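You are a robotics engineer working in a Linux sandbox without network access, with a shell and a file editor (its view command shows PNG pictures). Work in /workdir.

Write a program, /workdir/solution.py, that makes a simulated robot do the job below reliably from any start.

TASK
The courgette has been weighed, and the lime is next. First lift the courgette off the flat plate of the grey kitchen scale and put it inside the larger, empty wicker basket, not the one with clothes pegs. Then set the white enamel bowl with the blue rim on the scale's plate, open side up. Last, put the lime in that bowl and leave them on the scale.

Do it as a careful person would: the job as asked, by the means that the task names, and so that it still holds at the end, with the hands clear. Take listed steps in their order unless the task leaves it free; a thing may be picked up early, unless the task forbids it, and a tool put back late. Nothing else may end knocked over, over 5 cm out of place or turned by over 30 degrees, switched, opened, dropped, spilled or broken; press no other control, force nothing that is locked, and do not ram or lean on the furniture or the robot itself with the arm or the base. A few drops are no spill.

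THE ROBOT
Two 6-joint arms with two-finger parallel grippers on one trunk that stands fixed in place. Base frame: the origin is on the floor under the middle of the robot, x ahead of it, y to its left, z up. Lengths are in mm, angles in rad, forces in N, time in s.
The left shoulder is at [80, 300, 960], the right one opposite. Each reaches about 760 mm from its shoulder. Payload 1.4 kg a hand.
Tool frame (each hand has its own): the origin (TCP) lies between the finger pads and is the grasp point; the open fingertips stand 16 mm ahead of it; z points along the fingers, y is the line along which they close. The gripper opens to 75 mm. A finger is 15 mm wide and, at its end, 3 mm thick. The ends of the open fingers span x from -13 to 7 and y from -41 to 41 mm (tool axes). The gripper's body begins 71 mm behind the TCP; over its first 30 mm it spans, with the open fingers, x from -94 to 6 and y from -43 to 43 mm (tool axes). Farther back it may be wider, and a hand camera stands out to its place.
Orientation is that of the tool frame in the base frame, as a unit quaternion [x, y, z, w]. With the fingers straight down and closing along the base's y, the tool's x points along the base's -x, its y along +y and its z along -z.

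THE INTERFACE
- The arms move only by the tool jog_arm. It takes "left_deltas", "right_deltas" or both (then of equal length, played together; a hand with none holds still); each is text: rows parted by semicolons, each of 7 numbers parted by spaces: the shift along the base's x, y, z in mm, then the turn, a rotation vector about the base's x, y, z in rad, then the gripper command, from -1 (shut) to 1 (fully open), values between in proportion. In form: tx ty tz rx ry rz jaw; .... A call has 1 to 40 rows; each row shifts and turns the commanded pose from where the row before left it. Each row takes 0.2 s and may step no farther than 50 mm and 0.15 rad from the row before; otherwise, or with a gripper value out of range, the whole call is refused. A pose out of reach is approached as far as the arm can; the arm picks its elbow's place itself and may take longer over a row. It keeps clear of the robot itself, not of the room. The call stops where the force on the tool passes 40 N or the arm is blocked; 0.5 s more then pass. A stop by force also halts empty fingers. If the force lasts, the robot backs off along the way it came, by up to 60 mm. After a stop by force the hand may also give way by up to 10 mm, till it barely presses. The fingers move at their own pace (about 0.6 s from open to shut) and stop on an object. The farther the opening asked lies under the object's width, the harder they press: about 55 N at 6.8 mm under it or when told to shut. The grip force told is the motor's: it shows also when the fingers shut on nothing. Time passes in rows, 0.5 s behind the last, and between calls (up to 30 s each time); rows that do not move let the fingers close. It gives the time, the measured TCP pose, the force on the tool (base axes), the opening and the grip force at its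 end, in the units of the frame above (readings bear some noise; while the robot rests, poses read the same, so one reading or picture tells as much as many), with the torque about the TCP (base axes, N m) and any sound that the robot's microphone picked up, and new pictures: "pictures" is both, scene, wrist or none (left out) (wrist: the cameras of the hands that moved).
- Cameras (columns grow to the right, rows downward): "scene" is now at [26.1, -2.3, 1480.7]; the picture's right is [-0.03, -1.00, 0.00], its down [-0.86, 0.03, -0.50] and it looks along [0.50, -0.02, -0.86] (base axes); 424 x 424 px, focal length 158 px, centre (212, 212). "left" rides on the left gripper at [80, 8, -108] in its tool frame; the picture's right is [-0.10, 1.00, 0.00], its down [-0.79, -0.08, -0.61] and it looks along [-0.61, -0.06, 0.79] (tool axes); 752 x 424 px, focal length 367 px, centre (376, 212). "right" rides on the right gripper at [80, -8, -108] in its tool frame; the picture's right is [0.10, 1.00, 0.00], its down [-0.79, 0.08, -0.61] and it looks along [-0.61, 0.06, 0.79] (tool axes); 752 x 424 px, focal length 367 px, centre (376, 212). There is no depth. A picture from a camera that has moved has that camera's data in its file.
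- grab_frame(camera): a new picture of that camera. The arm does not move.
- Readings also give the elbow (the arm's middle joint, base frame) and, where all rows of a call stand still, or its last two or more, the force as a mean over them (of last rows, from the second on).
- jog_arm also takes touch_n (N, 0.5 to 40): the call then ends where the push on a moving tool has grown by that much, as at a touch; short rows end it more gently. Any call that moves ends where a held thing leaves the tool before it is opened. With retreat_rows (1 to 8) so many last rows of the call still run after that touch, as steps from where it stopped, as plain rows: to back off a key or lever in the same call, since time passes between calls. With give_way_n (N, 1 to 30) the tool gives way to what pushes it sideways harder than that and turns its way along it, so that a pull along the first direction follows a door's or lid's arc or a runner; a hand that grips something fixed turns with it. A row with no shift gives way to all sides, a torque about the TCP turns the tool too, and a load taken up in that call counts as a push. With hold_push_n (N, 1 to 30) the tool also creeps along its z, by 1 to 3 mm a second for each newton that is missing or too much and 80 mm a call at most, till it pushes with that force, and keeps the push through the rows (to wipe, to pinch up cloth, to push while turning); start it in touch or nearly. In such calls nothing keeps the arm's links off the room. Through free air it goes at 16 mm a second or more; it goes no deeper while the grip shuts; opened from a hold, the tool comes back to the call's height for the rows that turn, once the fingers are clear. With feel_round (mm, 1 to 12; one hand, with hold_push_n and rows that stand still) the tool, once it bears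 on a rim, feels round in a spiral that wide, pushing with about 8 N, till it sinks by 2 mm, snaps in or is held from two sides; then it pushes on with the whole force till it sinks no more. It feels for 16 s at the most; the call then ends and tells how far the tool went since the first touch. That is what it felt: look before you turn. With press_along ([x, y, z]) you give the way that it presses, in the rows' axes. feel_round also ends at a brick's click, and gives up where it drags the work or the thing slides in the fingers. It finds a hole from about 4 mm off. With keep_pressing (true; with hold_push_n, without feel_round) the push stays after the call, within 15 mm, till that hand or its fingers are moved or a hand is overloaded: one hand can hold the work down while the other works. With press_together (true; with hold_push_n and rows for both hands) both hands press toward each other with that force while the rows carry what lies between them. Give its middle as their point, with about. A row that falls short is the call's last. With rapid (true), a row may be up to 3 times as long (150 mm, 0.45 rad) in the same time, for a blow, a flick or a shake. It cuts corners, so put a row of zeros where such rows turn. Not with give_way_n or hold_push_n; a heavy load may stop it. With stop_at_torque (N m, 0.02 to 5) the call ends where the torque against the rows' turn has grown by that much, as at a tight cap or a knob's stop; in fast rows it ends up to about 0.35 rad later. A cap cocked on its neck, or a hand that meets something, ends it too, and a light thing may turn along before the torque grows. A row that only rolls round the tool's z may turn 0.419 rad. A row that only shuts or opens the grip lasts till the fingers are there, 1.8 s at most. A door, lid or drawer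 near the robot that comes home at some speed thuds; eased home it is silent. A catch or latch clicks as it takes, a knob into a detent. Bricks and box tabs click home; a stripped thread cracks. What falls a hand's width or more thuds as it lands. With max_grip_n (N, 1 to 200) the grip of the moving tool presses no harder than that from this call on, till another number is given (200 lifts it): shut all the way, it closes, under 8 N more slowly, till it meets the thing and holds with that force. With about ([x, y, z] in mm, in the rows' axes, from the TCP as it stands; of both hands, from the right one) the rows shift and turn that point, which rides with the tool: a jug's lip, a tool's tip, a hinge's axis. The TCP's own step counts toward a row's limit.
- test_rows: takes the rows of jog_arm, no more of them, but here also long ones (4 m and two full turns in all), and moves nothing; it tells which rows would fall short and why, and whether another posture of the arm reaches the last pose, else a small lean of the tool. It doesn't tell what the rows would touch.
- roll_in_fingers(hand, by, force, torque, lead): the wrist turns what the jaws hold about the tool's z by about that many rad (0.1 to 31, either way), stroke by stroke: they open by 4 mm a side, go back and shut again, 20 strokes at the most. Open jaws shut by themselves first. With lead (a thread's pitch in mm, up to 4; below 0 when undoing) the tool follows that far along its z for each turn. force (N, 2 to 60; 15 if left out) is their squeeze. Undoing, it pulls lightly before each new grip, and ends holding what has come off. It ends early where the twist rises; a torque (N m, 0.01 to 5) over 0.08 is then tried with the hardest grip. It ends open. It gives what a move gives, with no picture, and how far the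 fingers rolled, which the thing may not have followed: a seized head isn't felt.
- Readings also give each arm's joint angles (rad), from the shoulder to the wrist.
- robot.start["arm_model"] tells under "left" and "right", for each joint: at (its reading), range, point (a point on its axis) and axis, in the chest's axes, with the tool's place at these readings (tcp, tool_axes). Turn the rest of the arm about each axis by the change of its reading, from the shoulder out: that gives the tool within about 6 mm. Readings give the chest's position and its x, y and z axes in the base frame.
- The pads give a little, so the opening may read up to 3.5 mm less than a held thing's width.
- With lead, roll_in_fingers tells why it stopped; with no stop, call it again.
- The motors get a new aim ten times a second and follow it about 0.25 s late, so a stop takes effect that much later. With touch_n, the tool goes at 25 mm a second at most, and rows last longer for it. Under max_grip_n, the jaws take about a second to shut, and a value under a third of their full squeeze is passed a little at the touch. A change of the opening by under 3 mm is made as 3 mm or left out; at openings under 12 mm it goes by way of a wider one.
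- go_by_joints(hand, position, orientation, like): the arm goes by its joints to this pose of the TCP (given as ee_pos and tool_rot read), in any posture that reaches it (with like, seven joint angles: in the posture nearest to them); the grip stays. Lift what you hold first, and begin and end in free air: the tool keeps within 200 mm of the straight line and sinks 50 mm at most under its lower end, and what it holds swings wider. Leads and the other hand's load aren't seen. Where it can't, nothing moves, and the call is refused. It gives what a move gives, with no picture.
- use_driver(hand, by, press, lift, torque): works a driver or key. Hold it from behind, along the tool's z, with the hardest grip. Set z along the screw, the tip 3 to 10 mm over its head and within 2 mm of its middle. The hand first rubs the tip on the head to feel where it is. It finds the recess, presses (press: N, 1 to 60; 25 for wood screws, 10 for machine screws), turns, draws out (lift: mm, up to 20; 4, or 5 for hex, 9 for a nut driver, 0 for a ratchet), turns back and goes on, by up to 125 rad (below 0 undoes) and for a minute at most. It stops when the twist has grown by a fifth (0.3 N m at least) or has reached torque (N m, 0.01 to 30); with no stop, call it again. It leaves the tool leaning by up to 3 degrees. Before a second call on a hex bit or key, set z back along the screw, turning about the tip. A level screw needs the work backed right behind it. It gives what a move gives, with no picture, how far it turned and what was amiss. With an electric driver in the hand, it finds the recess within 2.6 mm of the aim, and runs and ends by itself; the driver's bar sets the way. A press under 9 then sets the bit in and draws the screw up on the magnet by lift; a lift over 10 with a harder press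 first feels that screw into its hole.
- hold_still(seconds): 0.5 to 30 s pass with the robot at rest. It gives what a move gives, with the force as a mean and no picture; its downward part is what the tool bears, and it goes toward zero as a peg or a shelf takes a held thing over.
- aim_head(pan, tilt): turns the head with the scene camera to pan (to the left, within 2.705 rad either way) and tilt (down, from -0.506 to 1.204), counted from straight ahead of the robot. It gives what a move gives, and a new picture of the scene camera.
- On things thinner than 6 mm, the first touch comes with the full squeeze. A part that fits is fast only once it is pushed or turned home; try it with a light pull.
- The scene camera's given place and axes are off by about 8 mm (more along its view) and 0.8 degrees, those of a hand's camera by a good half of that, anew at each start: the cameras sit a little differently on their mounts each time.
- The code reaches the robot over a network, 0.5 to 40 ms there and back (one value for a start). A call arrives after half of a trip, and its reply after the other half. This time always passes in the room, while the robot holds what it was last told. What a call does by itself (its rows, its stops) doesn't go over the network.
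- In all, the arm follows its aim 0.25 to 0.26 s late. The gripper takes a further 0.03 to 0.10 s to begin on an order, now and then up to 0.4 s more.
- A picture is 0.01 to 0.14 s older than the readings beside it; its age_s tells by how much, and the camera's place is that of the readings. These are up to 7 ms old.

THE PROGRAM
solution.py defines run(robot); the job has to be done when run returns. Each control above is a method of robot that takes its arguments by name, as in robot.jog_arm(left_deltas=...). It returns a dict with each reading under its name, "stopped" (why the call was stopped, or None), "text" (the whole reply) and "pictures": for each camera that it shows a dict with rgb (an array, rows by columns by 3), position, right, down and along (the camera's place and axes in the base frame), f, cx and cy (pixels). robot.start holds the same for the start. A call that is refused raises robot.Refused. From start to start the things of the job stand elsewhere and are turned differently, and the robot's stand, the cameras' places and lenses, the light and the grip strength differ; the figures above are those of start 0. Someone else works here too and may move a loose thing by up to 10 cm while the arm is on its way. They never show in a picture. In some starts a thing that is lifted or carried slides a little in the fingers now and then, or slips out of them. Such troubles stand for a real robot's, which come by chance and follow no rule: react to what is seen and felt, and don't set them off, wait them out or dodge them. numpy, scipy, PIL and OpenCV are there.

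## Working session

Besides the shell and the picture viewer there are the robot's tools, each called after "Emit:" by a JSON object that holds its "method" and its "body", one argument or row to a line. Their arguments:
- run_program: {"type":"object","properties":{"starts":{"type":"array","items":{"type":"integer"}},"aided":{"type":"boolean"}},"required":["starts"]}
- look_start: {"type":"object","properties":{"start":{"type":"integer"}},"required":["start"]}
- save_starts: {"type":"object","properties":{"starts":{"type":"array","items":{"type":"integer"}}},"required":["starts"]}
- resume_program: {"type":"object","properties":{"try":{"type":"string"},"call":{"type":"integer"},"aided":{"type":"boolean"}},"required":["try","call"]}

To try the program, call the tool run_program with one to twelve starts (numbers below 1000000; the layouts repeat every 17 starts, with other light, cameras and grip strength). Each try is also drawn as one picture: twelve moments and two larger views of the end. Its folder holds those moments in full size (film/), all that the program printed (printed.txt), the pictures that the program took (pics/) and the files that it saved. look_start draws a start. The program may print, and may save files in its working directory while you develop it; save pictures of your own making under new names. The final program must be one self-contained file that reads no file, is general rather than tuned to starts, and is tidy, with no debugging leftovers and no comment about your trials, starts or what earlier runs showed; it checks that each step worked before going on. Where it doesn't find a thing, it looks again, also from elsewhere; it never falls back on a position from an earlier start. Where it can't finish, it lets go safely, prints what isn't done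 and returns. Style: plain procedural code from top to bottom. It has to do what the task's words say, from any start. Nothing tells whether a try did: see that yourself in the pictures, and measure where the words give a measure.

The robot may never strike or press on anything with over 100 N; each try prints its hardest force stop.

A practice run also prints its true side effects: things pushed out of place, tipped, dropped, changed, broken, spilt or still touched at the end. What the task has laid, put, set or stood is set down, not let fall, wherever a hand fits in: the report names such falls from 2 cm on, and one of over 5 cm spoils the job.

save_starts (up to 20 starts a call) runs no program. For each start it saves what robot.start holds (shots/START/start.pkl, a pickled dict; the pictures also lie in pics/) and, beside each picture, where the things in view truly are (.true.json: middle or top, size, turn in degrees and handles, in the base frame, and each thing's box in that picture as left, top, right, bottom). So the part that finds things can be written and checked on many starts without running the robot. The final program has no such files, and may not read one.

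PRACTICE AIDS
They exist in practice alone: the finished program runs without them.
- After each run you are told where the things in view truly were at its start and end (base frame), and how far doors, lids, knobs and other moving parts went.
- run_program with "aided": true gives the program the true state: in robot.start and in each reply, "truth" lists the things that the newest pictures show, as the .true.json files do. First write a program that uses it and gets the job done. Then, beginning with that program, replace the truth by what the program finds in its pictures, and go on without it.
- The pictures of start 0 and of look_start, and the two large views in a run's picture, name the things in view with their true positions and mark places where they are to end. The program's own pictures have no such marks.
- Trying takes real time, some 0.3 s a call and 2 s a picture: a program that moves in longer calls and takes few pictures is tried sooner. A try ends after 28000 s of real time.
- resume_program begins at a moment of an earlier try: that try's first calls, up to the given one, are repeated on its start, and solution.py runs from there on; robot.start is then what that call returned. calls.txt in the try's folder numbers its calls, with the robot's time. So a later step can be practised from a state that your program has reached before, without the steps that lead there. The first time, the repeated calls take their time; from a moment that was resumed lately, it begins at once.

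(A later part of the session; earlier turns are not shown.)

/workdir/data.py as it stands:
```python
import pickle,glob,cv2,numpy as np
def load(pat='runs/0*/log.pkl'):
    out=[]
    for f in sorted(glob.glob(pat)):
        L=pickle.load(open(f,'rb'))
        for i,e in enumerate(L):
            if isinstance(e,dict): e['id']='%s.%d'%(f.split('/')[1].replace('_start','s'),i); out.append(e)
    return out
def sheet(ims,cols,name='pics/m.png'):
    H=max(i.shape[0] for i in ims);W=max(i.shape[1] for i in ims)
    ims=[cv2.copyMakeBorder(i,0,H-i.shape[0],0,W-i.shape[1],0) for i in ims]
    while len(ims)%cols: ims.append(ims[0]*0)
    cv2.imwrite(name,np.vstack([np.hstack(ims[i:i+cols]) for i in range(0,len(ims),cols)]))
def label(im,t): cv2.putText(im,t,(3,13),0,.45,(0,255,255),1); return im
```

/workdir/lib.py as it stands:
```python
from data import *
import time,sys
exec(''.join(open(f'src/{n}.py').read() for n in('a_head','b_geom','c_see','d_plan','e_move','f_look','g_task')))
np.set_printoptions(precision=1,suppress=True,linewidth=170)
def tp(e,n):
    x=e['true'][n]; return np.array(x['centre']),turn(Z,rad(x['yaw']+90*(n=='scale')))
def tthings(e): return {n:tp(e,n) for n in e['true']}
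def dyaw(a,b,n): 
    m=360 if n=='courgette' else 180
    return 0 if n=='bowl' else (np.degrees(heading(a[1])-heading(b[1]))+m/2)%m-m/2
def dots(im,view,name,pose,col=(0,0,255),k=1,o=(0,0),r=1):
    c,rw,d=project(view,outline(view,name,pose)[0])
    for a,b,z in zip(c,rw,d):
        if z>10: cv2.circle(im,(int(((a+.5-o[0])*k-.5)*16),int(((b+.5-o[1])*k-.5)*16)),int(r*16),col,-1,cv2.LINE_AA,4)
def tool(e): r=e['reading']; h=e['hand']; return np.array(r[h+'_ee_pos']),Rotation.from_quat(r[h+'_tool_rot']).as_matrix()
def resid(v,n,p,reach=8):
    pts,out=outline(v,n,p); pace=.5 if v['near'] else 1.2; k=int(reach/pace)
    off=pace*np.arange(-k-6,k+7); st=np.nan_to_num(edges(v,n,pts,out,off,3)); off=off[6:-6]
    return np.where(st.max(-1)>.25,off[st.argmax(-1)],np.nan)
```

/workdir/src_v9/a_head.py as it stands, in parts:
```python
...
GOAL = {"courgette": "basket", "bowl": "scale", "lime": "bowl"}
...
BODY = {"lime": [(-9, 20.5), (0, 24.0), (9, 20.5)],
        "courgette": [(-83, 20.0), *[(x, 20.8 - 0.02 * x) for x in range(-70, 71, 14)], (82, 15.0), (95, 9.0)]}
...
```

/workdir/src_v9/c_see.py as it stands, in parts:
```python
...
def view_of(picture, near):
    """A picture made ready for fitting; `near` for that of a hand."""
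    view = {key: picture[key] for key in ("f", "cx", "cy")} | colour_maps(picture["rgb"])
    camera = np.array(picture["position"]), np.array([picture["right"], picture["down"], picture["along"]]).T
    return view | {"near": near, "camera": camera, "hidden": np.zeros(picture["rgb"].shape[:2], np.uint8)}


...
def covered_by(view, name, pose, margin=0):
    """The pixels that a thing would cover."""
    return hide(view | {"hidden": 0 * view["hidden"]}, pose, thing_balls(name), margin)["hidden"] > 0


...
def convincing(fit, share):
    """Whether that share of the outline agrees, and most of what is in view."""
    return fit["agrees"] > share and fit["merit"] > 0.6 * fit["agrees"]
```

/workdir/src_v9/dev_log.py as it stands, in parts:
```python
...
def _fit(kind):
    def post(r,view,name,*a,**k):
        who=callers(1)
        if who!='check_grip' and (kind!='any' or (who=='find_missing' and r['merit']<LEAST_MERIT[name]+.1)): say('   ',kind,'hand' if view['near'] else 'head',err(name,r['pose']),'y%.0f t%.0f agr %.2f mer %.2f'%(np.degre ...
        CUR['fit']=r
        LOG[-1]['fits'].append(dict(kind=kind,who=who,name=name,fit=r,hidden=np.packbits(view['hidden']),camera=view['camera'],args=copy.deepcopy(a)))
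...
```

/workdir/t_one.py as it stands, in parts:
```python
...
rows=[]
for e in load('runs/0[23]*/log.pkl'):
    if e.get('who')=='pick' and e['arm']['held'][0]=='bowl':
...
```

```bash
cd /workdir; cat src/c_see.py; ls runs/034_start6009 runs/034_start6009/pics | head -40
```

```text
# ---------------------------------------------------------------- fitting outlines to pictures

def colour_maps(rgb):
    """How green, wicker-coloured, blue and light each pixel is, with the colour cast taken out."""
    image = cv2.GaussianBlur(rgb.astype(np.float32), (0, 0), 0.6) + 1
    top = image.max(-1)
    grey = image[(np.ptp(image, axis=-1) <= 0.35 * top) & (top > 25) & (top < 240)]
    if len(grey):
        image /= np.median(grey / grey.mean(1, keepdims=True), 0)
    r, g, b = np.moveaxis(image, -1, 0)
    bright = cv2.dilate(np.maximum(r, g), cv2.getStructuringElement(cv2.MORPH_ELLIPSE, (5, 5))) + 10
    green = ramp(np.minimum(g - 0.65 * r - 0.35 * b, g - b) / bright, 0.04, 0.3)
    wicker = ramp(np.minimum(r - b, 2 * (g - b)) / bright, 0.08, 0.33) * (1 - green)
    blue = ramp((b - np.maximum(r, g)) / (b + 10), 0.02, 0.3)
    light = np.log(image.min(-1) * (1 - 0.8 * wicker) + 12) / 0.6
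    return {"green": green, "wicker": wicker, "blue": blue, "light": light}


def view_of(picture, near):
    """A picture made ready for fitting; `near` for that of a hand."""
    view = {key: picture[key] for key in ("f", "cx", "cy")} | colour_maps(picture["rgb"])
    camera = np.array(picture["position"]), np.array([picture["right"], picture["down"], picture["along"]]).T
    return view | {"near": near, "camera": camera, "hidden": np.zeros(picture["rgb"].shape[:2], np.uint8)}


def project(view, points):
    """Columns, rows and depths of points in a picture."""
    x, y, depth = np.moveaxis((points - view["camera"][0]) @ view["camera"][1], -1, 0)
    zoom = view["f"] / np.maximum(depth, 10)
    return view["cx"] - 0.5 + x * zoom, view["cy"] - 0.5 + y * zoom, depth


def end_on(view, pose):
    """The cosine of the angle between a thing's length and the line of sight."""
    return abs((unit(pose[0] - view["camera"][0]) * pose[1][..., 0]).sum(-1))


def hide(view, pose, balls, margin):
    """The view with what a convex group of balls covers marked as unknown."""
    corners = (balls[:, None, :3] + (balls[:, None, 3:] + margin) * SPOKES).reshape(-1, 3)
    column, row, depth = project(view, placed(pose, corners))
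    hidden = view["hidden"].copy()
    if (depth > 10).any():
        cv2.fillConvexPoly(hidden, cv2.convexHull(np.c_[column, row][depth > 10].astype(np.int32)), 1)
    return view | {"hidden": hidden}


def covered_by(view, name, pose, margin=0):
    """The pixels that a thing would cover."""
    return hide(view | {"hidden": 0 * view["hidden"]}, pose, thing_balls(name), margin)["hidden"] > 0


def hide_others(view, name, things):
    """Hide the things that may cover this one, or be taken for a part of it."""
    for other in {"scale": ("bowl", "courgette"), "courgette": ("lime",), "lime": ("courgette",)}.get(name, ()):
        if other in things:
            view = hide(view, things[other], thing_balls(other), 4)
    if name in BODY and "basket" in things:
        top, foot = [np.c_[ring(*edge["basket"])[0], np.zeros(48)] for edge in (TOP_EDGE, FOOT_EDGE)]
        whole, mouth = [hide(view, things["basket"], edge, 0)["hidden"]
                        for edge in (np.vstack([top, foot]), top * [0.88, 0.84, 1, 1])]
        view = view | {"hidden": view["hidden"] | (whole > mouth)}
    return view


def ring(half_x, half_y, corner, z, count=48):
    """Evenly spaced points round a level rectangle with round corners, and its direction there."""
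    angles = rad(np.arange(0.5, 361))
    arcs = np.c_[np.cos(angles), np.sin(angles)]
    line = np.sign(arcs) * [half_x - corner, half_y - corner] + corner * arcs
    run = np.r_[0, np.cumsum(np.linalg.norm(np.diff(line, axis=0), axis=1))]
    x, y, angle = [np.interp(np.arange(count) / count * run[-1], run, part) for part in (*line.T, angles)]
    return np.c_[x, y, np.full(count, z)], np.c_[-np.sin(angle), np.cos(angle), np.zeros(count)]


def round_outline(name, eye):
    """The sides and the two ends of a row of balls, seen from the eye."""
    balls, cap = np.array(BODY[name]), np.arange(-75, 76, 25)
    index = np.r_[np.tile(np.arange(len(balls)), 2), np.repeat([0, -1], len(cap))]
    angle = rad(np.r_[np.repeat([90, -90], len(balls)), cap + 180, cap])[:, None]
    centres, radius = balls[index, :1] * X, balls[index, 1:]
    back = unit(eye - centres)
    side = unit(np.cross(back, X))
    sine = np.minimum(radius / np.linalg.norm(eye - centres, axis=-1, keepdims=True), 0.9)
    outward = np.sqrt(1 - sine**2) * (np.cos(angle) * np.cross(side, back) + np.sin(angle) * side) + sine * back
    return centres + radius * outward, outward


def walled_outline(name, eye):
    """The top edge, or the foot where the outer wall faces the eye."""
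    points, along = ring(*TOP_EDGE[name])
    if name in FOOT_EDGE:
        foot, foot_along = ring(*FOOT_EDGE[name])
        facing = ((eye - points) * np.cross(along, points - foot)).sum(-1, keepdims=True) > 0
        points, along = np.where(facing, foot, points), np.where(facing, foot_along, along)
    return points, unit(np.cross(along, eye - points))


def rim_outline(eye):
    """The bowl's blue line. Seen edge-on, its far part is of no use and is put at the eye."""
    points, along = ring(*BLUE_LINE)
    ray = eye - points
    useful = (ray[..., 2:] > 18) | ((ray * np.cross(along, Z)).sum(-1, keepdims=True) > 0)
    return np.where(useful, points, eye), useful * unit(np.cross(along, ray))


def outline(view, name, pose):
    """Points on a thing's outline as the camera would see it, and the way out of it at each."""
    eye = placed(inverse(pose), view["camera"][0][None])
    if name == "bowl" and view["near"]:
        points, outward = rim_outline(eye)
    else:
        points, outward = round_outline(name, eye) if name in BODY else walled_outline(name, eye)
    return placed(pose, points), outward @ np.swapaxes(pose[1], -1, -2)


def edges(view, name, points, outward, offsets, blur):
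    """How well the picture shows the thing's edge at these offsets from points; nan where unknown.

    The filter uses up 2 * blur offsets at either end.
    """
    colour = "blue" if name == "bowl" and view["near"] else COLOUR[name]
    column, row, depth = project(view, points[..., None, :] + offsets[:, None] * outward[..., None, :])
    where = [np.float32(part).reshape(len(points), -1) for part in (np.where(depth > 10, column, -9), row)]
    image = np.where(view["hidden"], np.float32("nan"), view[colour])
    profile = cv2.remap(image, *where, cv2.INTER_LINEAR, borderValue=np.nan).reshape(row.shape)
    steps = np.arange(-2 * blur, 2 * blur + 1) / blur
    kernel = (1 - steps**2 if colour == "blue" else -steps) * np.exp(-steps**2 / 2)
    kernel -= kernel.mean()
    return sliding_window_view(profile, len(kernel), -1) @ (kernel / kernel[kernel > 0].sum())


def refine(view, name, pose, expected, doubt):
    """Pull a pose onto the edges in a picture, held toward the expected one within the doubt.

    Gives a fit: the pose; the share of the outline that agrees with the picture, the share that
    is in view and does not, and a merit made of both; and how firmly the edges hold the pose,
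    and how they still pull on it.
    """
    pace, coarse = (0.5, 1.0) if view["near"] else (1.2, 1.5)
    spring = np.linalg.inv(doubt)
    for reach in (16, 12, 9, 7, 6, 5, 5):
        points, outward = outline(view, name, pose)
        half = int(reach * coarse / pace)
        strength = edges(view, name, points, outward, pace * np.arange(-half - 6, half + 7), 3)
        in_view, strength = np.isfinite(strength[:, half]), np.nan_to_num(strength)
        best = (strength / (1 + np.linspace(-1, 1, 2 * half + 1)**2)).argmax(-1)
        weight = in_view * ramp(strength[np.arange(len(best)), best], 0.15, 0.5) / (1 + (2 * best / half - 2)**4)
        slopes = np.c_[outward, np.cross(points - pose[0], outward)]
        weighted = slopes.T * weight / (2.5 * coarse)**2
        firmness, pull = weighted @ slopes, weighted @ (best - half) * pace
        step = np.linalg.solve(firmness + spring, pull + spring @ step_between(pose, expected))
        pose = nudged(pose, step)
    agrees, disagrees = weight.mean(), (in_view - weight).mean()
    return {"pose": pose, "agrees": agrees, "disagrees": disagrees, "merit": agrees - disagrees / 2,
            "firmness": firmness, "pull": pull - firmness @ step}


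def best_guesses(view, name, guesses, apart):
    """Score all guesses roughly, and give the best few that differ."""
    scores, chosen = [], []
    for part in np.array_split(np.arange(len(guesses[0])), 1 + len(guesses[0]) // 500):
        points, outward = outline(view, name, subset(guesses, part))
        strength = edges(view, name, points[:, ::2], outward[:, ::2], 4.0 * np.arange(-4, 5), 1)
        liking = ramp(np.nan_to_num(strength) * [0.7, 0.9, 1, 0.9, 0.7], 0.1, 0.7).max(-1)
        scores.append(np.maximum(liking, 0.25 * np.isnan(strength[..., 2])).mean(-1))
    scores = np.concatenate(scores)
    while len(chosen) < 8 and scores.max() >= 0:
        p, R = subset(guesses, scores.argmax())
        scores[(np.linalg.norm(guesses[0] - p, axis=1) < apart) & (guesses[1][..., 0] @ R[:, 0] > 0.8)] = -1
        chosen.append((p, R))
    return chosen


def find_in(view, name, things, area, leaning=False):
    """The best fit of a thing that rests somewhere in an area."""
    (middle, half_x, half_y), leaning = area, leaning or leans(name, things)
    turns = LEANS.as_matrix() if leaning else turn(Z, YAWS[name])
    x, y, way = combinations(range(-half_x, half_x + 1, 15), range(-half_y, half_y + 1, 15), range(len(turns)))
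    guesses = rested(name, (np.c_[x + middle[0], y + middle[1], 0 * x], turns[way]), things)
    if name == "courgette":
        # Seen end-on, it would fit any small green patch.
        guesses = subset(guesses, end_on(view, guesses) < 0.88)
    view, doubt = hide_others(view, name, things), SEARCH_DOUBT + LOST_DOUBT * (view["near"] or leaning)
    fits = [refine(view, name, guess, guess, doubt) for guess in best_guesses(view, name, guesses, 20)]
    return max(fits, key=lambda fit: fit["merit"])


def find_near(view, name, pose, doubt):
    """The best fit of a thing that is expected at a pose, within a doubt."""
    guesses = nudged(pose, RANDOM.multivariate_normal(np.zeros(6), doubt, 400))
    fits = [refine(view, name, guess, pose, doubt) for guess in [pose, *best_guesses(view, name, guesses, 8)]]
    astray = [step_between(pose, fit["pose"]) for fit in fits]
    return fits[np.argmax([fit["merit"] - 0.006 * step @ np.linalg.solve(doubt, step)
                           for fit, step in zip(fits, astray)])]


def convincing(fit, share):
    """Whether that share of the outline agrees, and most of what is in view."""
    return fit["agrees"] > share and fit["merit"] > 0.6 * fit["agrees"]
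runs/034_start6009:
calls.txt
film
film.png
log.pkl
log.txt
pics
printed.txt
solution.py

runs/034_start6009/pics:
000_left.json
000_left.png
000_right.json
000_right.png
000_scene.json
000_scene.png
011_scene.json
011_scene.png
014_scene.json
014_scene.png
015_right.json
015_right.png
017_scene.json
017_scene.png
019_scene.json
019_scene.png
020_scene.json
020_scene.png
021_right.json
021_right.png
024_scene.json
024_scene.png
025_scene.json
025_scene.png
026_right.json
026_right.png
030_scene.json
030_scene.png
033_scene.json
```

```bash
cd /workdir; python -c "
from lib import *
L=load('runs/034_start6009/log.pkl')
for i,e in enumerate(L[:14]): print(i,e['kind'],e['who'],[(f['name'],round(f['fit']['agrees'],2),round(f['fit']['disagrees'],2)) for f in e['fits']])
"; python show.py 034s6009.6 034s6009.9; grep -n 'near hand co' runs/034_start6009/log.txt
```

```text
0 head survey [('basket', np.float64(0.84), np.float64(0.16)), ('bowl', np.float64(1.0), np.float64(0.0)), ('scale', np.float64(0.89), np.float64(0.11)), ('courgette', np.float64(0.96), np.float64(0.04)), ('lime', np.float64(0.97), np.float64(0.03)), ('bowl', np.float64(0.47), np.float64(0.53)), ('scale', np.float64(0.81), np.float64(0.0)), ('bowl', np.float64(1.0), np.float64(0.0)), ('lime', np.float64(0.98), np.float64(0.02))]
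1 head check_from_head [('basket', np.float64(0.64), np.float64(0.07)), ('basket', np.float64(0.63), np.float64(0.08))]
2 close check_from_hand [('basket', np.float64(0.54), np.float64(0.0)), ('scale', np.float64(0.3), np.float64(0.07))]
3 head is_gone [('basket', np.float64(0.0), np.float64(0.0))]
4 head is_gone [('basket', np.float64(0.22), np.float64(0.11))]
5 head check_from_head [('courgette', np.float64(0.36), np.float64(0.0)), ('courgette', np.float64(0.35), np.float64(0.01))]
6 close check_from_hand [('courgette', np.float64(0.59), np.float64(0.15)), ('scale', np.float64(0.37), np.float64(0.13))]
7 head is_gone [('basket', np.float64(0.27), np.float64(0.16))]
8 head check_from_head [('courgette', np.float64(0.33), np.float64(0.0)), ('courgette', np.float64(0.33), np.float64(0.0))]
9 close check_from_hand [('courgette', np.float64(0.38), np.float64(0.4))]
10 head survey [('basket', np.float64(0.84), np.float64(0.16)), ('bowl', np.float64(1.0), np.float64(0.0)), ('scale', np.float64(0.87), np.float64(0.13)), ('courgette', np.float64(0.96), np.float64(0.04)), ('lime', np.float64(0.97), np.float64(0.03)), ('scale', np.float64(0.81), np.float64(0.0)), ('bowl', np.float64(1.0), np.float64(0.0)), ('lime', np.float64(0.99), np.float64(0.01))]
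11 head check_from_head [('basket', np.float64(0.64), np.float64(0.07)), ('basket', np.float64(0.65), np.float64(0.08))]
12 close check_from_hand [('basket', np.float64(0.51), np.float64(0.01)), ('scale', np.float64(0.36), np.float64(0.08))]
13 head is_gone [('basket', np.float64(0.0), np.float64(0.0))]
25:    near hand co[561 81 972] y-89 t1 agr 0.59 mer 0.52
33:    near hand co[563 88 964] y-88 t2 agr 0.38 mer 0.18
53:    near hand co[562 80 972] y-89 t1 agr 0.58 mer 0.51
61:    near hand co[563 89 964] y-88 t1 agr 0.37 mer 0.16
78:    near hand co[562 81 972] y-89 t1 agr 0.57 mer 0.49
86:    near hand co[564 83 967] y-89 t0 agr 0.34 mer 0.14
103:    near hand co[561 81 972] y-89 t1 agr 0.59 mer 0.52
111:    near hand co[564 88 966] y-88 t1 agr 0.36 mer 0.15
128:    near hand co[561 82 972] y-89 t1 agr 0.59 mer 0.52
135:    near hand co[563 87 966] y-87 t1 agr 0.38 mer 0.18
152:    near hand co[561 81 973] y-89 t1 agr 0.60 mer 0.51
158:    near hand co[563 87 966] y-89 t0 agr 0.33 mer 0.14
175:    near hand co[562 81 971] y-89 t1 agr 0.60 mer 0.52
181:    near hand co[563 87 965] y-88 t1 agr 0.35 mer 0.13
```

View /workdir/pics/m.png

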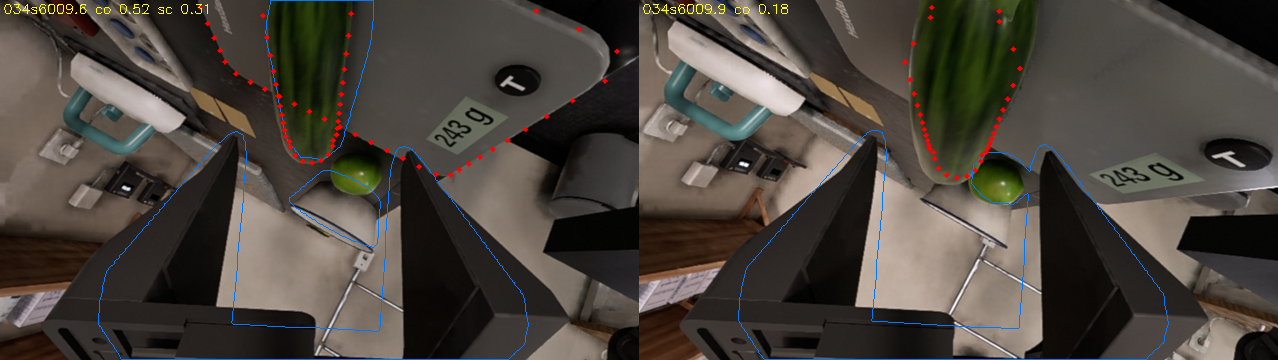

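```bash
cd /workdir; cat lib.py; cat > t_dark.py <<'E'
from lib import *
L=load('runs/034_start6009/log.pkl')
ims=[]
for i in (9,):
    e=L[i]; v=view_of(e['pic'],True)
    f=e['fits'][0]; v['camera']=f['camera']
    rgb=e['pic']['rgb'][...,::-1].copy()
    g=cv2.cvtColor((v['green']*255).astype(np.uint8),cv2.COLOR_GRAY2BGR)
    for im in (rgb,g):
        im=cv2.resize(im[0:260,270:520],None,fx=2.4,fy=2.4,interpolation=cv2.INTER_CUBIC)
        dots(im,v,'courgette',f['fit']['pose'],(0,0,255),2.4,(270,0),2)
        ims.append(im)
sheet(ims,2)
E
python t_dark.py
```

```text
from data import *
import time,sys
exec(''.join(open(f'src/{n}.py').read() for n in('a_head','b_geom','c_see','d_plan','e_move','f_look','g_task')))
np.set_printoptions(precision=1,suppress=True,linewidth=170)
def tp(e,n):
    x=e['true'][n]; return np.array(x['centre']),turn(Z,rad(x['yaw']+90*(n=='scale')))
def tthings(e): return {n:tp(e,n) for n in e['true']}
def dyaw(a,b,n): 
    m=360 if n=='courgette' else 180
    return 0 if n=='bowl' else (np.degrees(heading(a[1])-heading(b[1]))+m/2)%m-m/2
def dots(im,view,name,pose,col=(0,0,255),k=1,o=(0,0),r=1):
    c,rw,d=project(view,outline(view,name,pose)[0])
    for a,b,z in zip(c,rw,d):
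        if z>10: cv2.circle(im,(int(((a+.5-o[0])*k-.5)*16),int(((b+.5-o[1])*k-.5)*16)),int(r*16),col,-1,cv2.LINE_AA,4)
def tool(e): r=e['reading']; h=e['hand']; return np.array(r[h+'_ee_pos']),Rotation.from_quat(r[h+'_tool_rot']).as_matrix()
def resid(v,n,p,reach=8):
    pts,out=outline(v,n,p); pace=.5 if v['near'] else 1.2; k=int(reach/pace)
    off=pace*np.arange(-k-6,k+7); st=np.nan_to_num(edges(v,n,pts,out,off,3)); off=off[6:-6]
    return np.where(st.max(-1)>.25,off[st.argmax(-1)],np.nan)
```

View /workdir/pics/m.png

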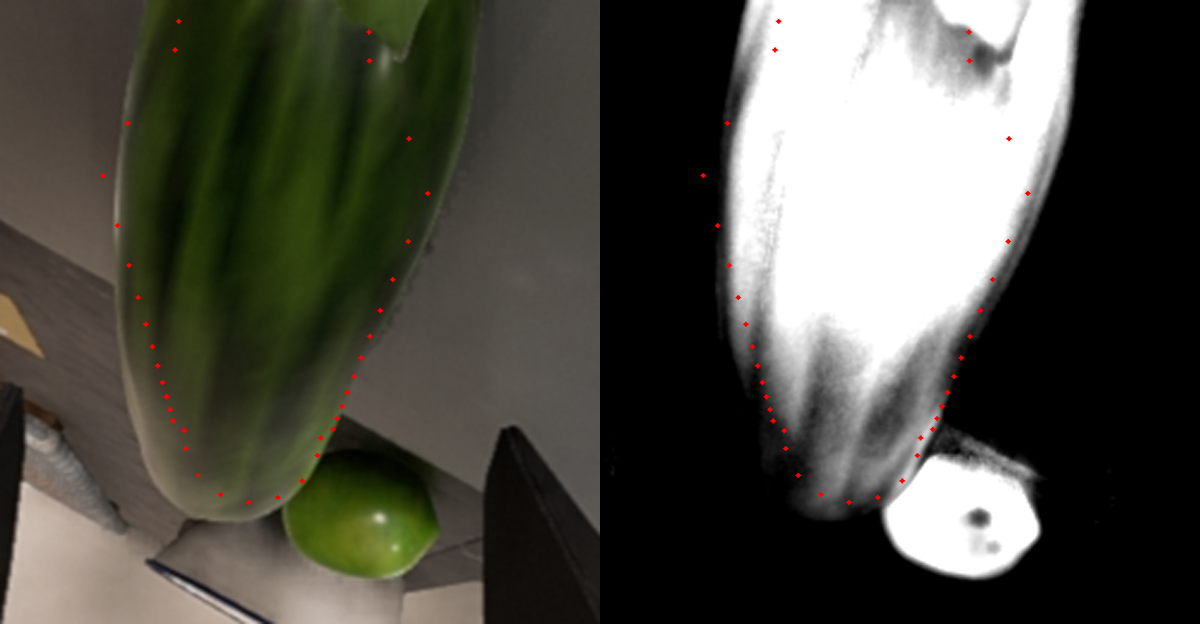

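```bash
cd /workdir; cat data.py; cat src/d_plan.py; cat t_replay.py
```

```text
import pickle,glob,cv2,numpy as np
def load(pat='runs/0*/log.pkl'):
    out=[]
    for f in sorted(glob.glob(pat)):
        L=pickle.load(open(f,'rb'))
        for i,e in enumerate(L):
            if isinstance(e,dict): e['id']='%s.%d'%(f.split('/')[1].replace('_start','s'),i); out.append(e)
    return out
def sheet(ims,cols,name='pics/m.png'):
    H=max(i.shape[0] for i in ims);W=max(i.shape[1] for i in ims)
    ims=[cv2.copyMakeBorder(i,0,H-i.shape[0],0,W-i.shape[1],0) for i in ims]
    while len(ims)%cols: ims.append(ims[0]*0)
    cv2.imwrite(name,np.vstack([np.hstack(ims[i:i+cols]) for i in range(0,len(ims),cols)]))
def label(im,t): cv2.putText(im,t,(3,13),0,.45,(0,255,255),1); return im


# ---------------------------------------------------------------- planning

def shortfall(value, least, enough):
    """A cost that is 0 from `enough` on, 20 at `least` and infinite below it."""
    return np.where(value < least, np.inf, 20 * (np.maximum(enough - value, 0) / (enough - least))**2)


def backed_off(pose, distance):
    return pose[0] - np.asarray(distance)[..., None] * pose[1][..., 2], pose[1]


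def reachable(arm, pose, cost):
    """The candidates that the arm can take, with the cost of coming near its limits added."""
    cost = cost + shortfall(joints_for(arm, pose)[1], 7, 22)
    index = np.flatnonzero(np.isfinite(cost))
    return subset(pose, index), cost[index], index


def grasp_candidates(arm, name, things):
    """Tool poses round a thing, their costs, and the thing's pose once the fingers have shut."""
    middle, axes = things[name]
    if name == "courgette":
        lean, slant, roll, skew, along = combinations(
            rad(np.arange(-42, 43, 3)), rad(np.arange(-55, 56, 5)), rad([90, -90]),
            rad([-14, -7, 0, 7, 14]), [-30, -18, -6, 6, 18])
        shut = turn(Z, skew) @ axes
        R = shut @ turn(X, lean) @ turn(Y, slant) @ turn(Z, roll + np.pi / 2) @ FINGERS_DOWN
        p = middle + along[:, None] * axes[:, 0]
        cost = (lean / rad(10))**2 + (slant / rad(25))**2 + (skew / rad(6))**2 + ((along + 7) / 7)**2
        return (p, R), cost, (p - along[:, None] * shut[..., 0], shut)
    if name == "bowl":
        # Fingers that lean more than the wall reach farther, and tip the bowl up as they shut.
        around, slant, roll, lean = combinations(rad(np.arange(0, 360, 10)), rad(np.arange(-55, 56, 5)),
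                                                 rad([90, -90]), BOWL_LEAN + rad([0, 5, 10, 22, 32]))
        side, grip = axes @ turn(Z, around), turn(X, slant) @ turn(Z, roll) @ FINGERS_DOWN
        p, R = middle + side @ [BOWL_RIM - 6.5, 0, HALF_HEIGHT[name] - 20], side @ turn(Y, lean) @ grip
        low_lens = np.maximum(85 - (R @ LENS)[:, 2], 0)
        cost = (slant / rad(18))**2 + ((lean - BOWL_LEAN) / rad(3.5))**2 + (low_lens / 15)**2
        along_wall = p, side @ turn(Y, BOWL_LEAN) @ grip
        return (p, R), cost, compose((p, R), compose(inverse(along_wall), things[name]))
    R, tilt = pointing_at(arm, middle, np.arange(-110, 111, 10))
    p = np.tile(middle, (len(R), 1)) + 2 * R[..., 0]
    cost = (R[:, 2, 1] / 0.15)**2 + (tilt / rad(25))**2 + 8 * (R[..., 1] @ axes[:, 0])**2
    return (p, R), cost, (p - 2 * R[..., 0], np.broadcast_to(axes, R.shape))


def pointing_at(arm, target, rolls):
    """Tool orientations that lean from the shoulder's side toward a target, and their tilts."""
    toward = target - arm_base(arm)
    bearing, tilt, roll = combinations(
        np.arctan2(toward[1], toward[0]) + rad(np.arange(-60, 61, 10)), rad(np.arange(0, 66, 3)), rad(rolls))
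    return turn(Z, bearing) @ turn(Y, -tilt) @ turn(Z, roll) @ FINGERS_DOWN, tilt


def grasps(arm, name, things):
    """All good grasps of a thing: tool poses, costs and the thing's poses in the tool frame."""
    pose, cost, shut = grasp_candidates(arm, name, things)
    ground = things[name][0][2] - HALF_HEIGHT[name]
    if name != "bowl":
        # The lower fingertip may come down to the ground, and has to get past the thing's middle.
        tips = gaps(pose, hand_balls(58)[:4], {}, ground).min(-1)
        rise = np.maximum(-tips, 0) / -pose[1][:, 2, 2]
        pose = backed_off(pose, rise)
        cost = cost + shortfall(16 - rise, 3, 14)
    pose, cost, index = reachable(arm, pose, cost)
    balls = hand_balls(OPENING[name])
    for distance in (0, 25, 50, LOOK_FAR):
        on_way = backed_off(pose, distance)
        around = gaps(on_way, balls, without(things, name))
        penalty = (shortfall(joints_for(arm, on_way)[1], 2, 8)
                   + shortfall(around[:, TIPS:].min(-1), 3, 18)
                   + shortfall(gaps(on_way, balls[:TIPS], without(things, name, "scale"), 0).min(-1), 2, 14)
                   + shortfall(gaps(on_way, balls, {name: things[name]}, 0).min(-1), 4, 12))
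        cost = cost + penalty / 2
    good = np.argsort(cost)[:np.isfinite(cost).sum()]
    pose = subset(pose, good)
    return pose, cost[good], compose(inverse(pose), subset(shut, index[good]))


def place_candidates(arm, name, in_hand, things, spot):
    """Tool poses that set a held thing down, and their costs: at its goal, or at a given spot."""
    if name == "courgette":
        # It is longer than the basket's floor, so it goes in across the corners. It may go
        # in with one end low, and then swivels flat between the pads.
        middle, axes = things["basket"]
        across = np.add.outer([-37, -30, -23, 23, 30, 37], [0, 180]).ravel()
        floor = WORKTOP + FLOOR["basket"]
        if spot is not None:
            (middle, axes), across, floor = spot, [0], spot[0][2] - HALF_HEIGHT[name]
        yaw, spin, dip, high = combinations(
            rad(across), rad(np.arange(-180, 180, 6)), rad([*range(-24, 25, 6), -36, 36, -48, 48]), [0, 8, 15])
        flat = turn(Z, heading(axes) + yaw)
        R = flat @ turn(Y, dip) @ turn(X, spin) @ in_hand[1].T
        tcp = inverse(in_hand)[0]
        p = (middle * [1, 1, 0] + (floor + HALF_HEIGHT[name] + high)[:, None] * Z
             + apply(flat @ turn(X, spin), tcp))
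        cost = ((dip / rad(9))**2 + (high / 5)**2 + (R[:, 2, 1] / 0.25)**2
                + (abs(np.sin(yaw)) - 0.5)**2 * 300 * (spot is None))
        return (p, R), np.where(R[:, 2, 2] < -0.3, cost, np.inf)
    if name == "bowl":
        middle = placed(things["scale"], PLATE[None])[0] + HALF_HEIGHT[name] * Z if spot is None else spot[0]
        yaw, tip, tip_way, near = combinations(
            rad(np.arange(0, 360, 6)), rad([0, 4, 8, 12]), rad(np.arange(0, 360, 45)), [0, 8, 16])
        toward = (arm_base(arm) - middle) * [1, 1, 0]
        centre = middle + np.outer(near, toward / np.linalg.norm(toward)) + np.outer(BOWL_FOOT * np.sin(tip), Z)
        bowl = centre, turn(Z, tip_way) @ turn(X, tip) @ turn(Z, yaw - tip_way)
        return compose(bowl, inverse(in_hand)), (tip / rad(2.5))**2 + (near / 6)**2
    in_bowl = things["bowl"][0] + (FLOOR["bowl"] + HALF_HEIGHT[name] - HALF_HEIGHT["bowl"]) * Z
    middle = in_bowl if spot is None else spot[0]
    R, tilt = pointing_at(arm, middle, [-60, -40, -20, 0, 20, 40, 60])
    index, near, high = combinations(np.arange(len(R)), [-20, -10, 0, 10, 20], [0, 7, 14])
    toward = (arm_base(arm) - middle) * [1, 1, 0]
    p = middle + np.outer(near, toward / np.linalg.norm(toward)) + np.outer(high, Z) - R[index] @ in_hand[0]
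    return (p, R[index]), (R[index, 2, 1] / 0.25)**2 + (tilt[index] / rad(30))**2 + (near / 14)**2 + (high / 5)**2


def best_place(arm, name, in_hand, things, start, inertia, spot=None):
    """The cheapest tool pose for setting a held thing down, as (cost, pose).

    Each radian that the hand has to turn from its orientation `start` costs `inertia`.
    """
    pose, cost, _ = reachable(arm, *place_candidates(arm, name, in_hand, things, spot))
    cost = cost + inertia * angle_between(pose[1], start)
    cheap = np.argsort(cost)[:2500]
    pose, cost = subset(pose, cheap), cost[cheap]
    balls, others = hand_balls(RELEASE[name]), without(things, name)
    for above in (0, 25):
        lifted = pose[0] + above * Z, pose[1]
        cost = cost + (shortfall(gaps(lifted, balls[TIPS:], others).min(-1), 0, 16)
                       + shortfall(gaps(lifted, balls[:TIPS], others).min(-1), -2, 6)) / (1 + above / 25)
    if not np.isfinite(cost).any():
        return np.inf, None
    return cost.min(), subset(pose, cost.argmin())


def best_plan(arm, name, things, spot=None):
    """The grasp that is cheapest together with the setting down: (cost, tool pose, thing in hand)."""
    pose, cost, in_hand = grasps(arm, name, things)
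    best, tried = (np.inf, None, None), set()
    for i in range(len(cost)):
        held = subset(in_hand, i)
        kind = {"lime": 0,
                "bowl": tuple(np.round(held[1][:, 2] * 20)),
                "courgette": tuple(np.round([*held[1][:, 0] * 20, held[0] @ held[1][:, 0] / 12]))}[name]
        if cost[i] >= best[0] or len(tried) == 25:
            break
        if kind not in tried:
            tried.add(kind)
            total = cost[i] + best_place(arm, name, held, things, pose[1][i], 3, spot)[0]
            if total < best[0]:
                best = total, subset(pose, i), held
    return best


def follow(arm, name, grasp, before, things):
    """Keep the grasp if the thing was found about where it was thought to be, else plan anew."""
    shift = things[name][0] - before[0]
    pose, cost, _ = grasps(arm, name, things)
    if len(cost) and np.linalg.norm(shift) < 30:
        change = np.linalg.norm(pose[0] - grasp[0] - shift, axis=1) / 10 + angle_between(pose[1], grasp[1]) / rad(4)
        best = np.argmin(change + cost / 4)
        if change[best] < 5:
            return subset(pose, best)
    return best_plan(arm, name, things)[1]
import sys,glob,pickle,copy,cv2,numpy as np
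from multiprocessing import Pool
cv2.setNumThreads(1)
def module(d):
    g={}; exec(''.join(open(f'{d}/{n}.py').read() for n in('a_head','b_geom','c_see','d_plan','e_move','f_look','g_task')),g); g['lift']=lambda *a:None; return g
MODS=[module(d) for d in sys.argv[3:]]; K=float(sys.argv[2])
def replay(g,L,seed):
    rng=np.random.default_rng(seed); off=K*rng.normal(size=6)*[4.5,4.5,7,.008,.008,.008]
    belief=g['new_belief'](); things={}; out=[]; last=None; ok=True
    for e in L:
        pic=e['pic']
        if e['kind']=='head':
            cam=g['compose']((np.array(pic['position']),np.array([pic['right'],pic['down'],pic['along']]).T),g['nudged'](g['ORIGIN'],off))
            pic=dict(pic,position=cam[0],right=cam[1][:,0],down=cam[1][:,1],along=cam[1][:,2])
        class Rb:
            def aim_head(s,**k): return {'pictures':{'scene':pic}}
            def grab_frame(s,camera): return {'pictures':{camera:pic}}
        arm=dict(copy.deepcopy(e['arm']),reading=e['reading'],robot=Rb(),belief=belief)
        if e['who']=='pick':
            n=e['arm']['held'][0]
            if last and last[0]==n: out.append((n[:2],last[1],last[2]))
            last=None
        if e['arm']['held']: continue
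        if e['who']=='survey' and e['fits'] and e['fits'][0]['name']=='basket':
            known=things; things={}; ref={}
            for f in e['fits']:
                if f['fit']['merit']>.33: ref[f['name']]=f['fit']['pose']
            v=g['head_view'](arm)
            for n in g['COLOUR']:
                if n in ref and not(n=='courgette' and out): g['note'](belief,v,n,g['find_in'](v,n,things,(ref[n][0],45,45)),things)
        elif e['who']=='check_from_head' and e['fits'][-1]['name'] in things: g['check_from_head'](arm,e['fits'][-1]['name'],things)
        elif e['who']=='check_from_hand':
            f=e['fits'][-1]; n=f['name']
            if n not in things or 'scale' not in things: continue
            seen=g['check_from_hand'](arm,n,things)
            cam=g['hand_view'](arm)['camera']; a=(things[n][0]-cam[0])@cam[1]; b=(f['fit']['pose'][0]-f['camera'][0])@f['camera'][1]
            d=a-b
            if n=='courgette': ax=f['fit']['pose'][1][:,0]@f['camera'][1]; d=d-(d@ax)*ax
            last=(n,seen,np.linalg.norm(d))
    return out
def job(f):
    L=pickle.load(open(f,'rb')); return [replay(g,L,int(f.split('start')[1][:-8])) for g in MODS]
F=sorted(glob.glob(sys.argv[1]))
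with Pool(2) as P: R=P.map(job,F,1)
for k,d in enumerate(sys.argv[3:]):
    A=[(f[5:-8],*x) for f,r in zip(F,R) for x in r[k]]
    print(d,len(A),'median %.1f p90 %.1f'%tuple(np.percentile([a[3] for a in A],[50,90])),'bad',[(a[0],a[1],int(a[2]),round(a[3])) for a in A if not a[2] or a[3]>10])
```

```bash
cd /workdir; cat > t_border.py <<'E'
from lib import *
import glob
rows=[]
for p in sorted(glob.glob('runs/0[23]*/log.pkl')):
    if int(p[5:8])<26: continue
    L=load(p)
    for i,e in enumerate(L):
        if e['kind']=='close' and e['who']=='check_from_hand':
            for f in e['fits']:
                if f['who']!='check_grip' and f['name'] in GOAL:
                    t=f['fit']; ok=convincing(t,0.3) or t['agrees']>0.45
                    v=view_of(e['pic'],True) if (not ok or t['agrees']<0.5) and f['name'] in BODY else None
                    g=np.nan
                    if v is not None:
                        v['camera']=f['camera']; h=np.unpackbits(f['hidden'])[:424*752].reshape(424,752)>0
                        m=covered_by(v,f['name'],t['pose'])&~h
                        g=v['green'][m].mean() if m.any() else np.nan
                    rows.append((p[5:-8].replace('_start','s'),i,f['name'],ok,t['agrees'],t['merit'],g,np.linalg.norm(t['pose'][0]-f['args'][0][0])))
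for n in GOAL:
    R=[r for r in rows if r[2]==n]
    print(n,len(R),'rejected',sum(not r[3] for r in R),'agr pct',np.percentile([r[4] for r in R],[2,5,10,25,50])*100)
    for r in R:
        if (not r[3] or (r[4]<0.5 and n in BODY)) and not(r[0].endswith('6009') and r[1]>10): print('   %s.%d %s %s agr %.2f mer %.2f green %.2f off %.0f'%r)
E
python t_border.py
```

```text
courgette 115 rejected 14 agr pct [ 0.  14.6 37.4 51.2 58.4]
   028s5002.6 courgette True agr 0.43 mer 0.41 green 0.76 off 8
   028s5002.9 courgette True agr 0.44 mer 0.41 green 0.82 off 5
   029s5003.9 courgette True agr 0.49 mer 0.40 green 0.83 off 14
   029s5005.6 courgette False agr 0.21 mer -0.01 green 0.19 off 28
   029s5005.13 courgette True agr 0.49 mer 0.46 green 0.76 off 64
   029s5005.20 courgette False agr 0.00 mer -0.18 green 0.02 off 0
   029s5005.22 courgette False agr 0.00 mer -0.37 green 0.01 off 0
   029s5005.27 courgette False agr 0.00 mer -0.33 green 0.02 off 0
   029s5005.32 courgette False agr 0.00 mer -0.33 green 0.02 off 0
   029s5005.37 courgette False agr 0.00 mer -0.34 green 0.02 off 1
   029s5005.42 courgette False agr 0.00 mer -0.33 green 0.02 off 0
   029s5013.9 courgette True agr 0.47 mer 0.42 green 0.72 off 5
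   029s5019.6 courgette True agr 0.45 mer 0.45 green 0.74 off 7
   029s5019.9 courgette True agr 0.45 mer 0.45 green 0.76 off 7
   029s5025.10 courgette True agr 0.50 mer 0.46 green 0.77 off 4
   029s5028.10 courgette True agr 0.50 mer 0.44 green 0.76 off 7
   029s5036.6 courgette True agr 0.43 mer 0.43 green 0.78 off 2
   029s5036.9 courgette True agr 0.45 mer 0.45 green 0.77 off 5
   034s6005.6 courgette True agr 0.47 mer 0.47 green 0.85 off 14
   034s6005.9 courgette True agr 0.38 mer 0.35 green 0.84 off 3
   034s6009.9 courgette False agr 0.38 mer 0.18 green 0.79 off 14
bowl 198 rejected 17 agr pct [13.2 22.1 46.7 58.3 62. ]
   026s3023.32 bowl False agr 0.05 mer 0.03 green nan off 6
   030s5007.7 bowl False agr 0.23 mer 0.22 green nan off 3
   030s5007.13 bowl False agr 0.23 mer 0.23 green nan off 0
   030s5007.19 bowl False agr 0.22 mer 0.22 green nan off 2
   030s5007.25 bowl False agr 0.24 mer 0.23 green nan off 2
   030s5007.31 bowl False agr 0.22 mer 0.21 green nan off 2
   030s5007.37 bowl False agr 0.22 mer 0.21 green nan off 1
   030s5007.43 bowl False agr 0.23 mer 0.22 green nan off 1
   031s5007.7 bowl False agr 0.12 mer 0.01 green nan off 15
   031s5007.13 bowl False agr 0.12 mer -0.05 green nan off 4
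   031s5007.19 bowl False agr 0.13 mer 0.01 green nan off 4
   031s5007.25 bowl False agr 0.14 mer -0.01 green nan off 4
   031s5007.31 bowl False agr 0.16 mer 0.02 green nan off 3
   031s5007.37 bowl False agr 0.12 mer -0.03 green nan off 2
   031s5007.43 bowl False agr 0.13 mer 0.05 green nan off 29
   032s5007.7 bowl False agr 0.25 mer 0.25 green nan off 2
   032s5007.9 bowl False agr 0.22 mer 0.21 green nan off 1
lime 86 rejected 0 agr pct [83.3 87.1 88.8 90.6 93.1]
```

```bash
cd /workdir; cat ed.py; cat dev.sh final.sh; cat src/e_move.py; grep -n "def angle_between" -A4 src/b_geom.py
```

```text
def sub(f,a,b):
    s=open(f).read(); assert s.count(a)>=1,(f,a); open(f,'w').write(s.replace(a,b))
def between(f,a,b,new):
    s=open(f).read(); i=s.index(a); j=s.index(b,i) if b else len(s); open(f,'w').write(s[:i]+new+s[j:])
H,G,C,P,M,L,T,D=['src/%s.py'%n for n in('a_head','b_geom','c_see','d_plan','e_move','f_look','g_task','dev_log')]
cd /workdir; cat src/{a_head,b_geom,c_see,d_plan,e_move,f_look,g_task,dev_log}.py > solution.py
cd /workdir; cat src/{a_head,b_geom,c_see,d_plan,e_move,f_look,g_task}.py > solution.py


# ---------------------------------------------------------------- moving

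def new_arm(robot, hand, belief):
    """The state of an arm.

    sent: the joint readings it was last sent to. held: None, or (name, pose in the tool frame).
    """
    arm = {"robot": robot, "hand": hand, "belief": belief, "reading": robot.start, "opening": WIDEST, "held": None}
    arm["sent"] = joints_read(arm)
    return arm


def joints_read(arm):
    reading, hand = arm["reading"], arm["hand"]
    pose = np.array(reading[hand + "_ee_pos"]), Rotation.from_quat(reading[hand + "_tool_rot"]).as_matrix()
    return joints_for(arm, pose)[0]


def joints_now(arm):
    return joints_read(arm) + bias(arm)


def aim_of(arm):
    return arm["sent"] + bias(arm)


def tool_pose(arm):
    return tool_at(arm, joints_now(arm))


def as_read(arm, pose):
    """What the robot would read with its tool truly at a pose."""
    return tool_at(arm, joints_for(arm, pose)[0] - bias(arm))


def opening_now(arm):
    return arm["reading"][arm["hand"] + "_opening"]


def holds(arm, name):
    low, high = HELD_WIDTH[name]
    return low < opening_now(arm) < high and arm["reading"][arm["hand"] + "_gripper_force"] > 4


def sag(arm):
    """How far the tool reads under its aim; it falls when the hand bears on something."""
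    return tool_at(arm, aim_of(arm))[0][2] - tool_pose(arm)[0][2]


def lever_of(arm, point):
    return np.linalg.norm((point - arm_base(arm))[..., :2], axis=-1) - 20


def send_rows(arm, deltas, **options):
    jaw = 2 * arm["opening"] / WIDEST - 1
    rows = [" ".join(f"{value:.5f}" for value in (*delta, jaw)) for delta in deltas]
    for first in range(0, len(rows), 40):
        options[arm["hand"] + "_deltas"] = ";".join(rows[first:first + 40])
        try:
            arm["reading"] = arm["robot"].jog_arm(**options)
            cut_short = arm["reading"]["stopped"] or "out of reach" in arm["reading"]["text"]
        except arm["robot"].Refused:
            cut_short = True
        if cut_short:
            arm["sent"] = joints_read(arm)
            return False
    return True


def jog(arm, corners, step=35.0):
    """Go through the given joint angles in rows of at most `step` mm. False if it was cut short."""
    corners = np.vstack([arm["sent"], np.clip(corners - bias(arm), JOINT_LOW, JOINT_HIGH)])
    fine = np.linspace(corners[:-1], corners[1:], 20, axis=1).reshape(-1, 6)
    p, R = tool_at(arm, fine)
    rows = np.maximum(np.linalg.norm(np.diff(p, axis=0), axis=1) / step,
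                      angle_between(R[1:], R[:-1]) / min(step / 220, 0.13))
    rows = np.r_[0, np.cumsum(rows + 1e-9)]
    pace = np.ones(int(np.ceil(rows[-1])) + 1)
    pace[[0, -1]] = 0.5
    marks = np.r_[0, np.cumsum(pace)] * rows[-1] / pace.sum()
    path = np.stack([np.interp(marks, rows, joint) for joint in fine.T], -1)
    arm["sent"] = path[-1]
    return send_rows(arm, step_between(tool_at(arm, path[:-1]), tool_at(arm, path[1:])))


def set_fingers(arm, opening, **options):
    arm["opening"] = opening
    send_rows(arm, np.zeros((3, 6)), **options)


def trim(arm):
    """By how much the soft joints rest short of their aim."""
    return np.clip(arm["sent"] - joints_read(arm), -0.05, 0.05)


def settle(arm, q, tolerance):
    """Shift the aim until the tool reads where it should, within a tolerance along each axis."""
    for _ in range(3):
        if np.linalg.norm((tool_pose(arm)[0] - tool_at(arm, q)[0]) / tolerance) < 1:
            break
        if not jog(arm, [q + trim(arm)], 10):
            break


def slide(arm, pose, step=12.0):
    """Move the tool straight to a pose nearby."""
    line = np.linspace(tool_pose(arm)[0], pose[0], 5)[1:]
    return jog(arm, joints_for(arm, (line, np.tile(pose[1], (4, 1, 1))))[0] + trim(arm), step)


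def lift(arm, height, step=10.0):
    """Raise (or lower) the hand by the shoulder alone."""
    return jog(arm, [aim_of(arm) + RAISE * height / lever_of(arm, tool_pose(arm)[0])], step)


def travel(arm, goal, things, stay_over=False):
    """Go to the goal's joint angles, raised on the way just enough to clear everything.

    An empty hand keeps above the height of all things, in case one is moved meanwhile.
    Gives the joint angles at the end, or None if it was cut short.
    """
    balls, droop, ground = hand_balls(max(opening_now(arm), arm["opening"])), 0, WORKTOP + TALLEST
    if arm["held"]:
        name, in_hand = arm["held"]
        load = thing_balls(name)
        balls = np.vstack([balls, np.c_[placed(in_hand, load[:, :3]), load[:, 3]]])
        things = without(things, name)
        if name == "courgette":
            things["basket"] = things["basket"][0] + HANG * Z, things["basket"][1]
        droop, ground = np.clip(sag(arm), 10, 25) / lever_of(arm, tool_pose(arm)[0]), WORKTOP
    start = joints_now(arm)
    length = np.linalg.norm(tool_at(arm, goal)[0] - tool_at(arm, start)[0]) + 150 * abs(goal - start).max()
    path = np.linspace(start, goal, 2 + int(length / 20))
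    levels = np.arange(0, 0.6, 0.015)
    raised = tool_at(arm, path[:, None] + levels[:, None] * RAISE)
    tight = gaps(raised, balls, things, ground).min(-1) < HEADROOM
    corners = path + maximum_filter1d((tight * (levels + levels[1])).max(-1), 5)[:, None] * RAISE
    if not stay_over:
        corners = np.vstack([corners, goal])
    return corners[-1] if jog(arm, corners + droop * RAISE, 25 if arm["held"] else 40) else None


def park(arm, things):
    goal = PARKED * [SIDE[arm["hand"]], 1, 1, 1, 1, 1]
    for _ in range(3):
        if travel(arm, goal, things) is not None:
            break
        lift(arm, 40)
    else:
        return
    # An absolute move at the end, so that the aim kept here is the robot's own again.
    p, R = tool_at(arm, goal - bias(arm))
    try:
        arm["reading"] = arm["robot"].go_by_joints(hand=arm["hand"], position=p.tolist(),
                                                   orientation=Rotation.from_matrix(R).as_quat().tolist())
        arm["sent"] = goal - bias(arm)
    except arm["robot"].Refused:
        pass


def clear_view(arm):
    """Bring a hand up from where it starts, in front of the worktop, and swing it aside."""
    p, R = tool_pose(arm)
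    if p[2] < WORKTOP + 68:
        back = p + 30 * unit((arm_base(arm) - p) * [1, 1, 0])
        jog(arm, [joints_for(arm, (point, R))[0] for point in (back, np.r_[back[:2], WORKTOP + 80])])
    jog(arm, [aim_of(arm) + 0.25 * RAISE])
    park(arm, {})
49:def angle_between(R, other):
50-    return np.arccos(np.clip((R * other).sum((-1, -2)) / 2 - 0.5, -1, 1))
51-
52-
53-def nudged(pose, step):
```

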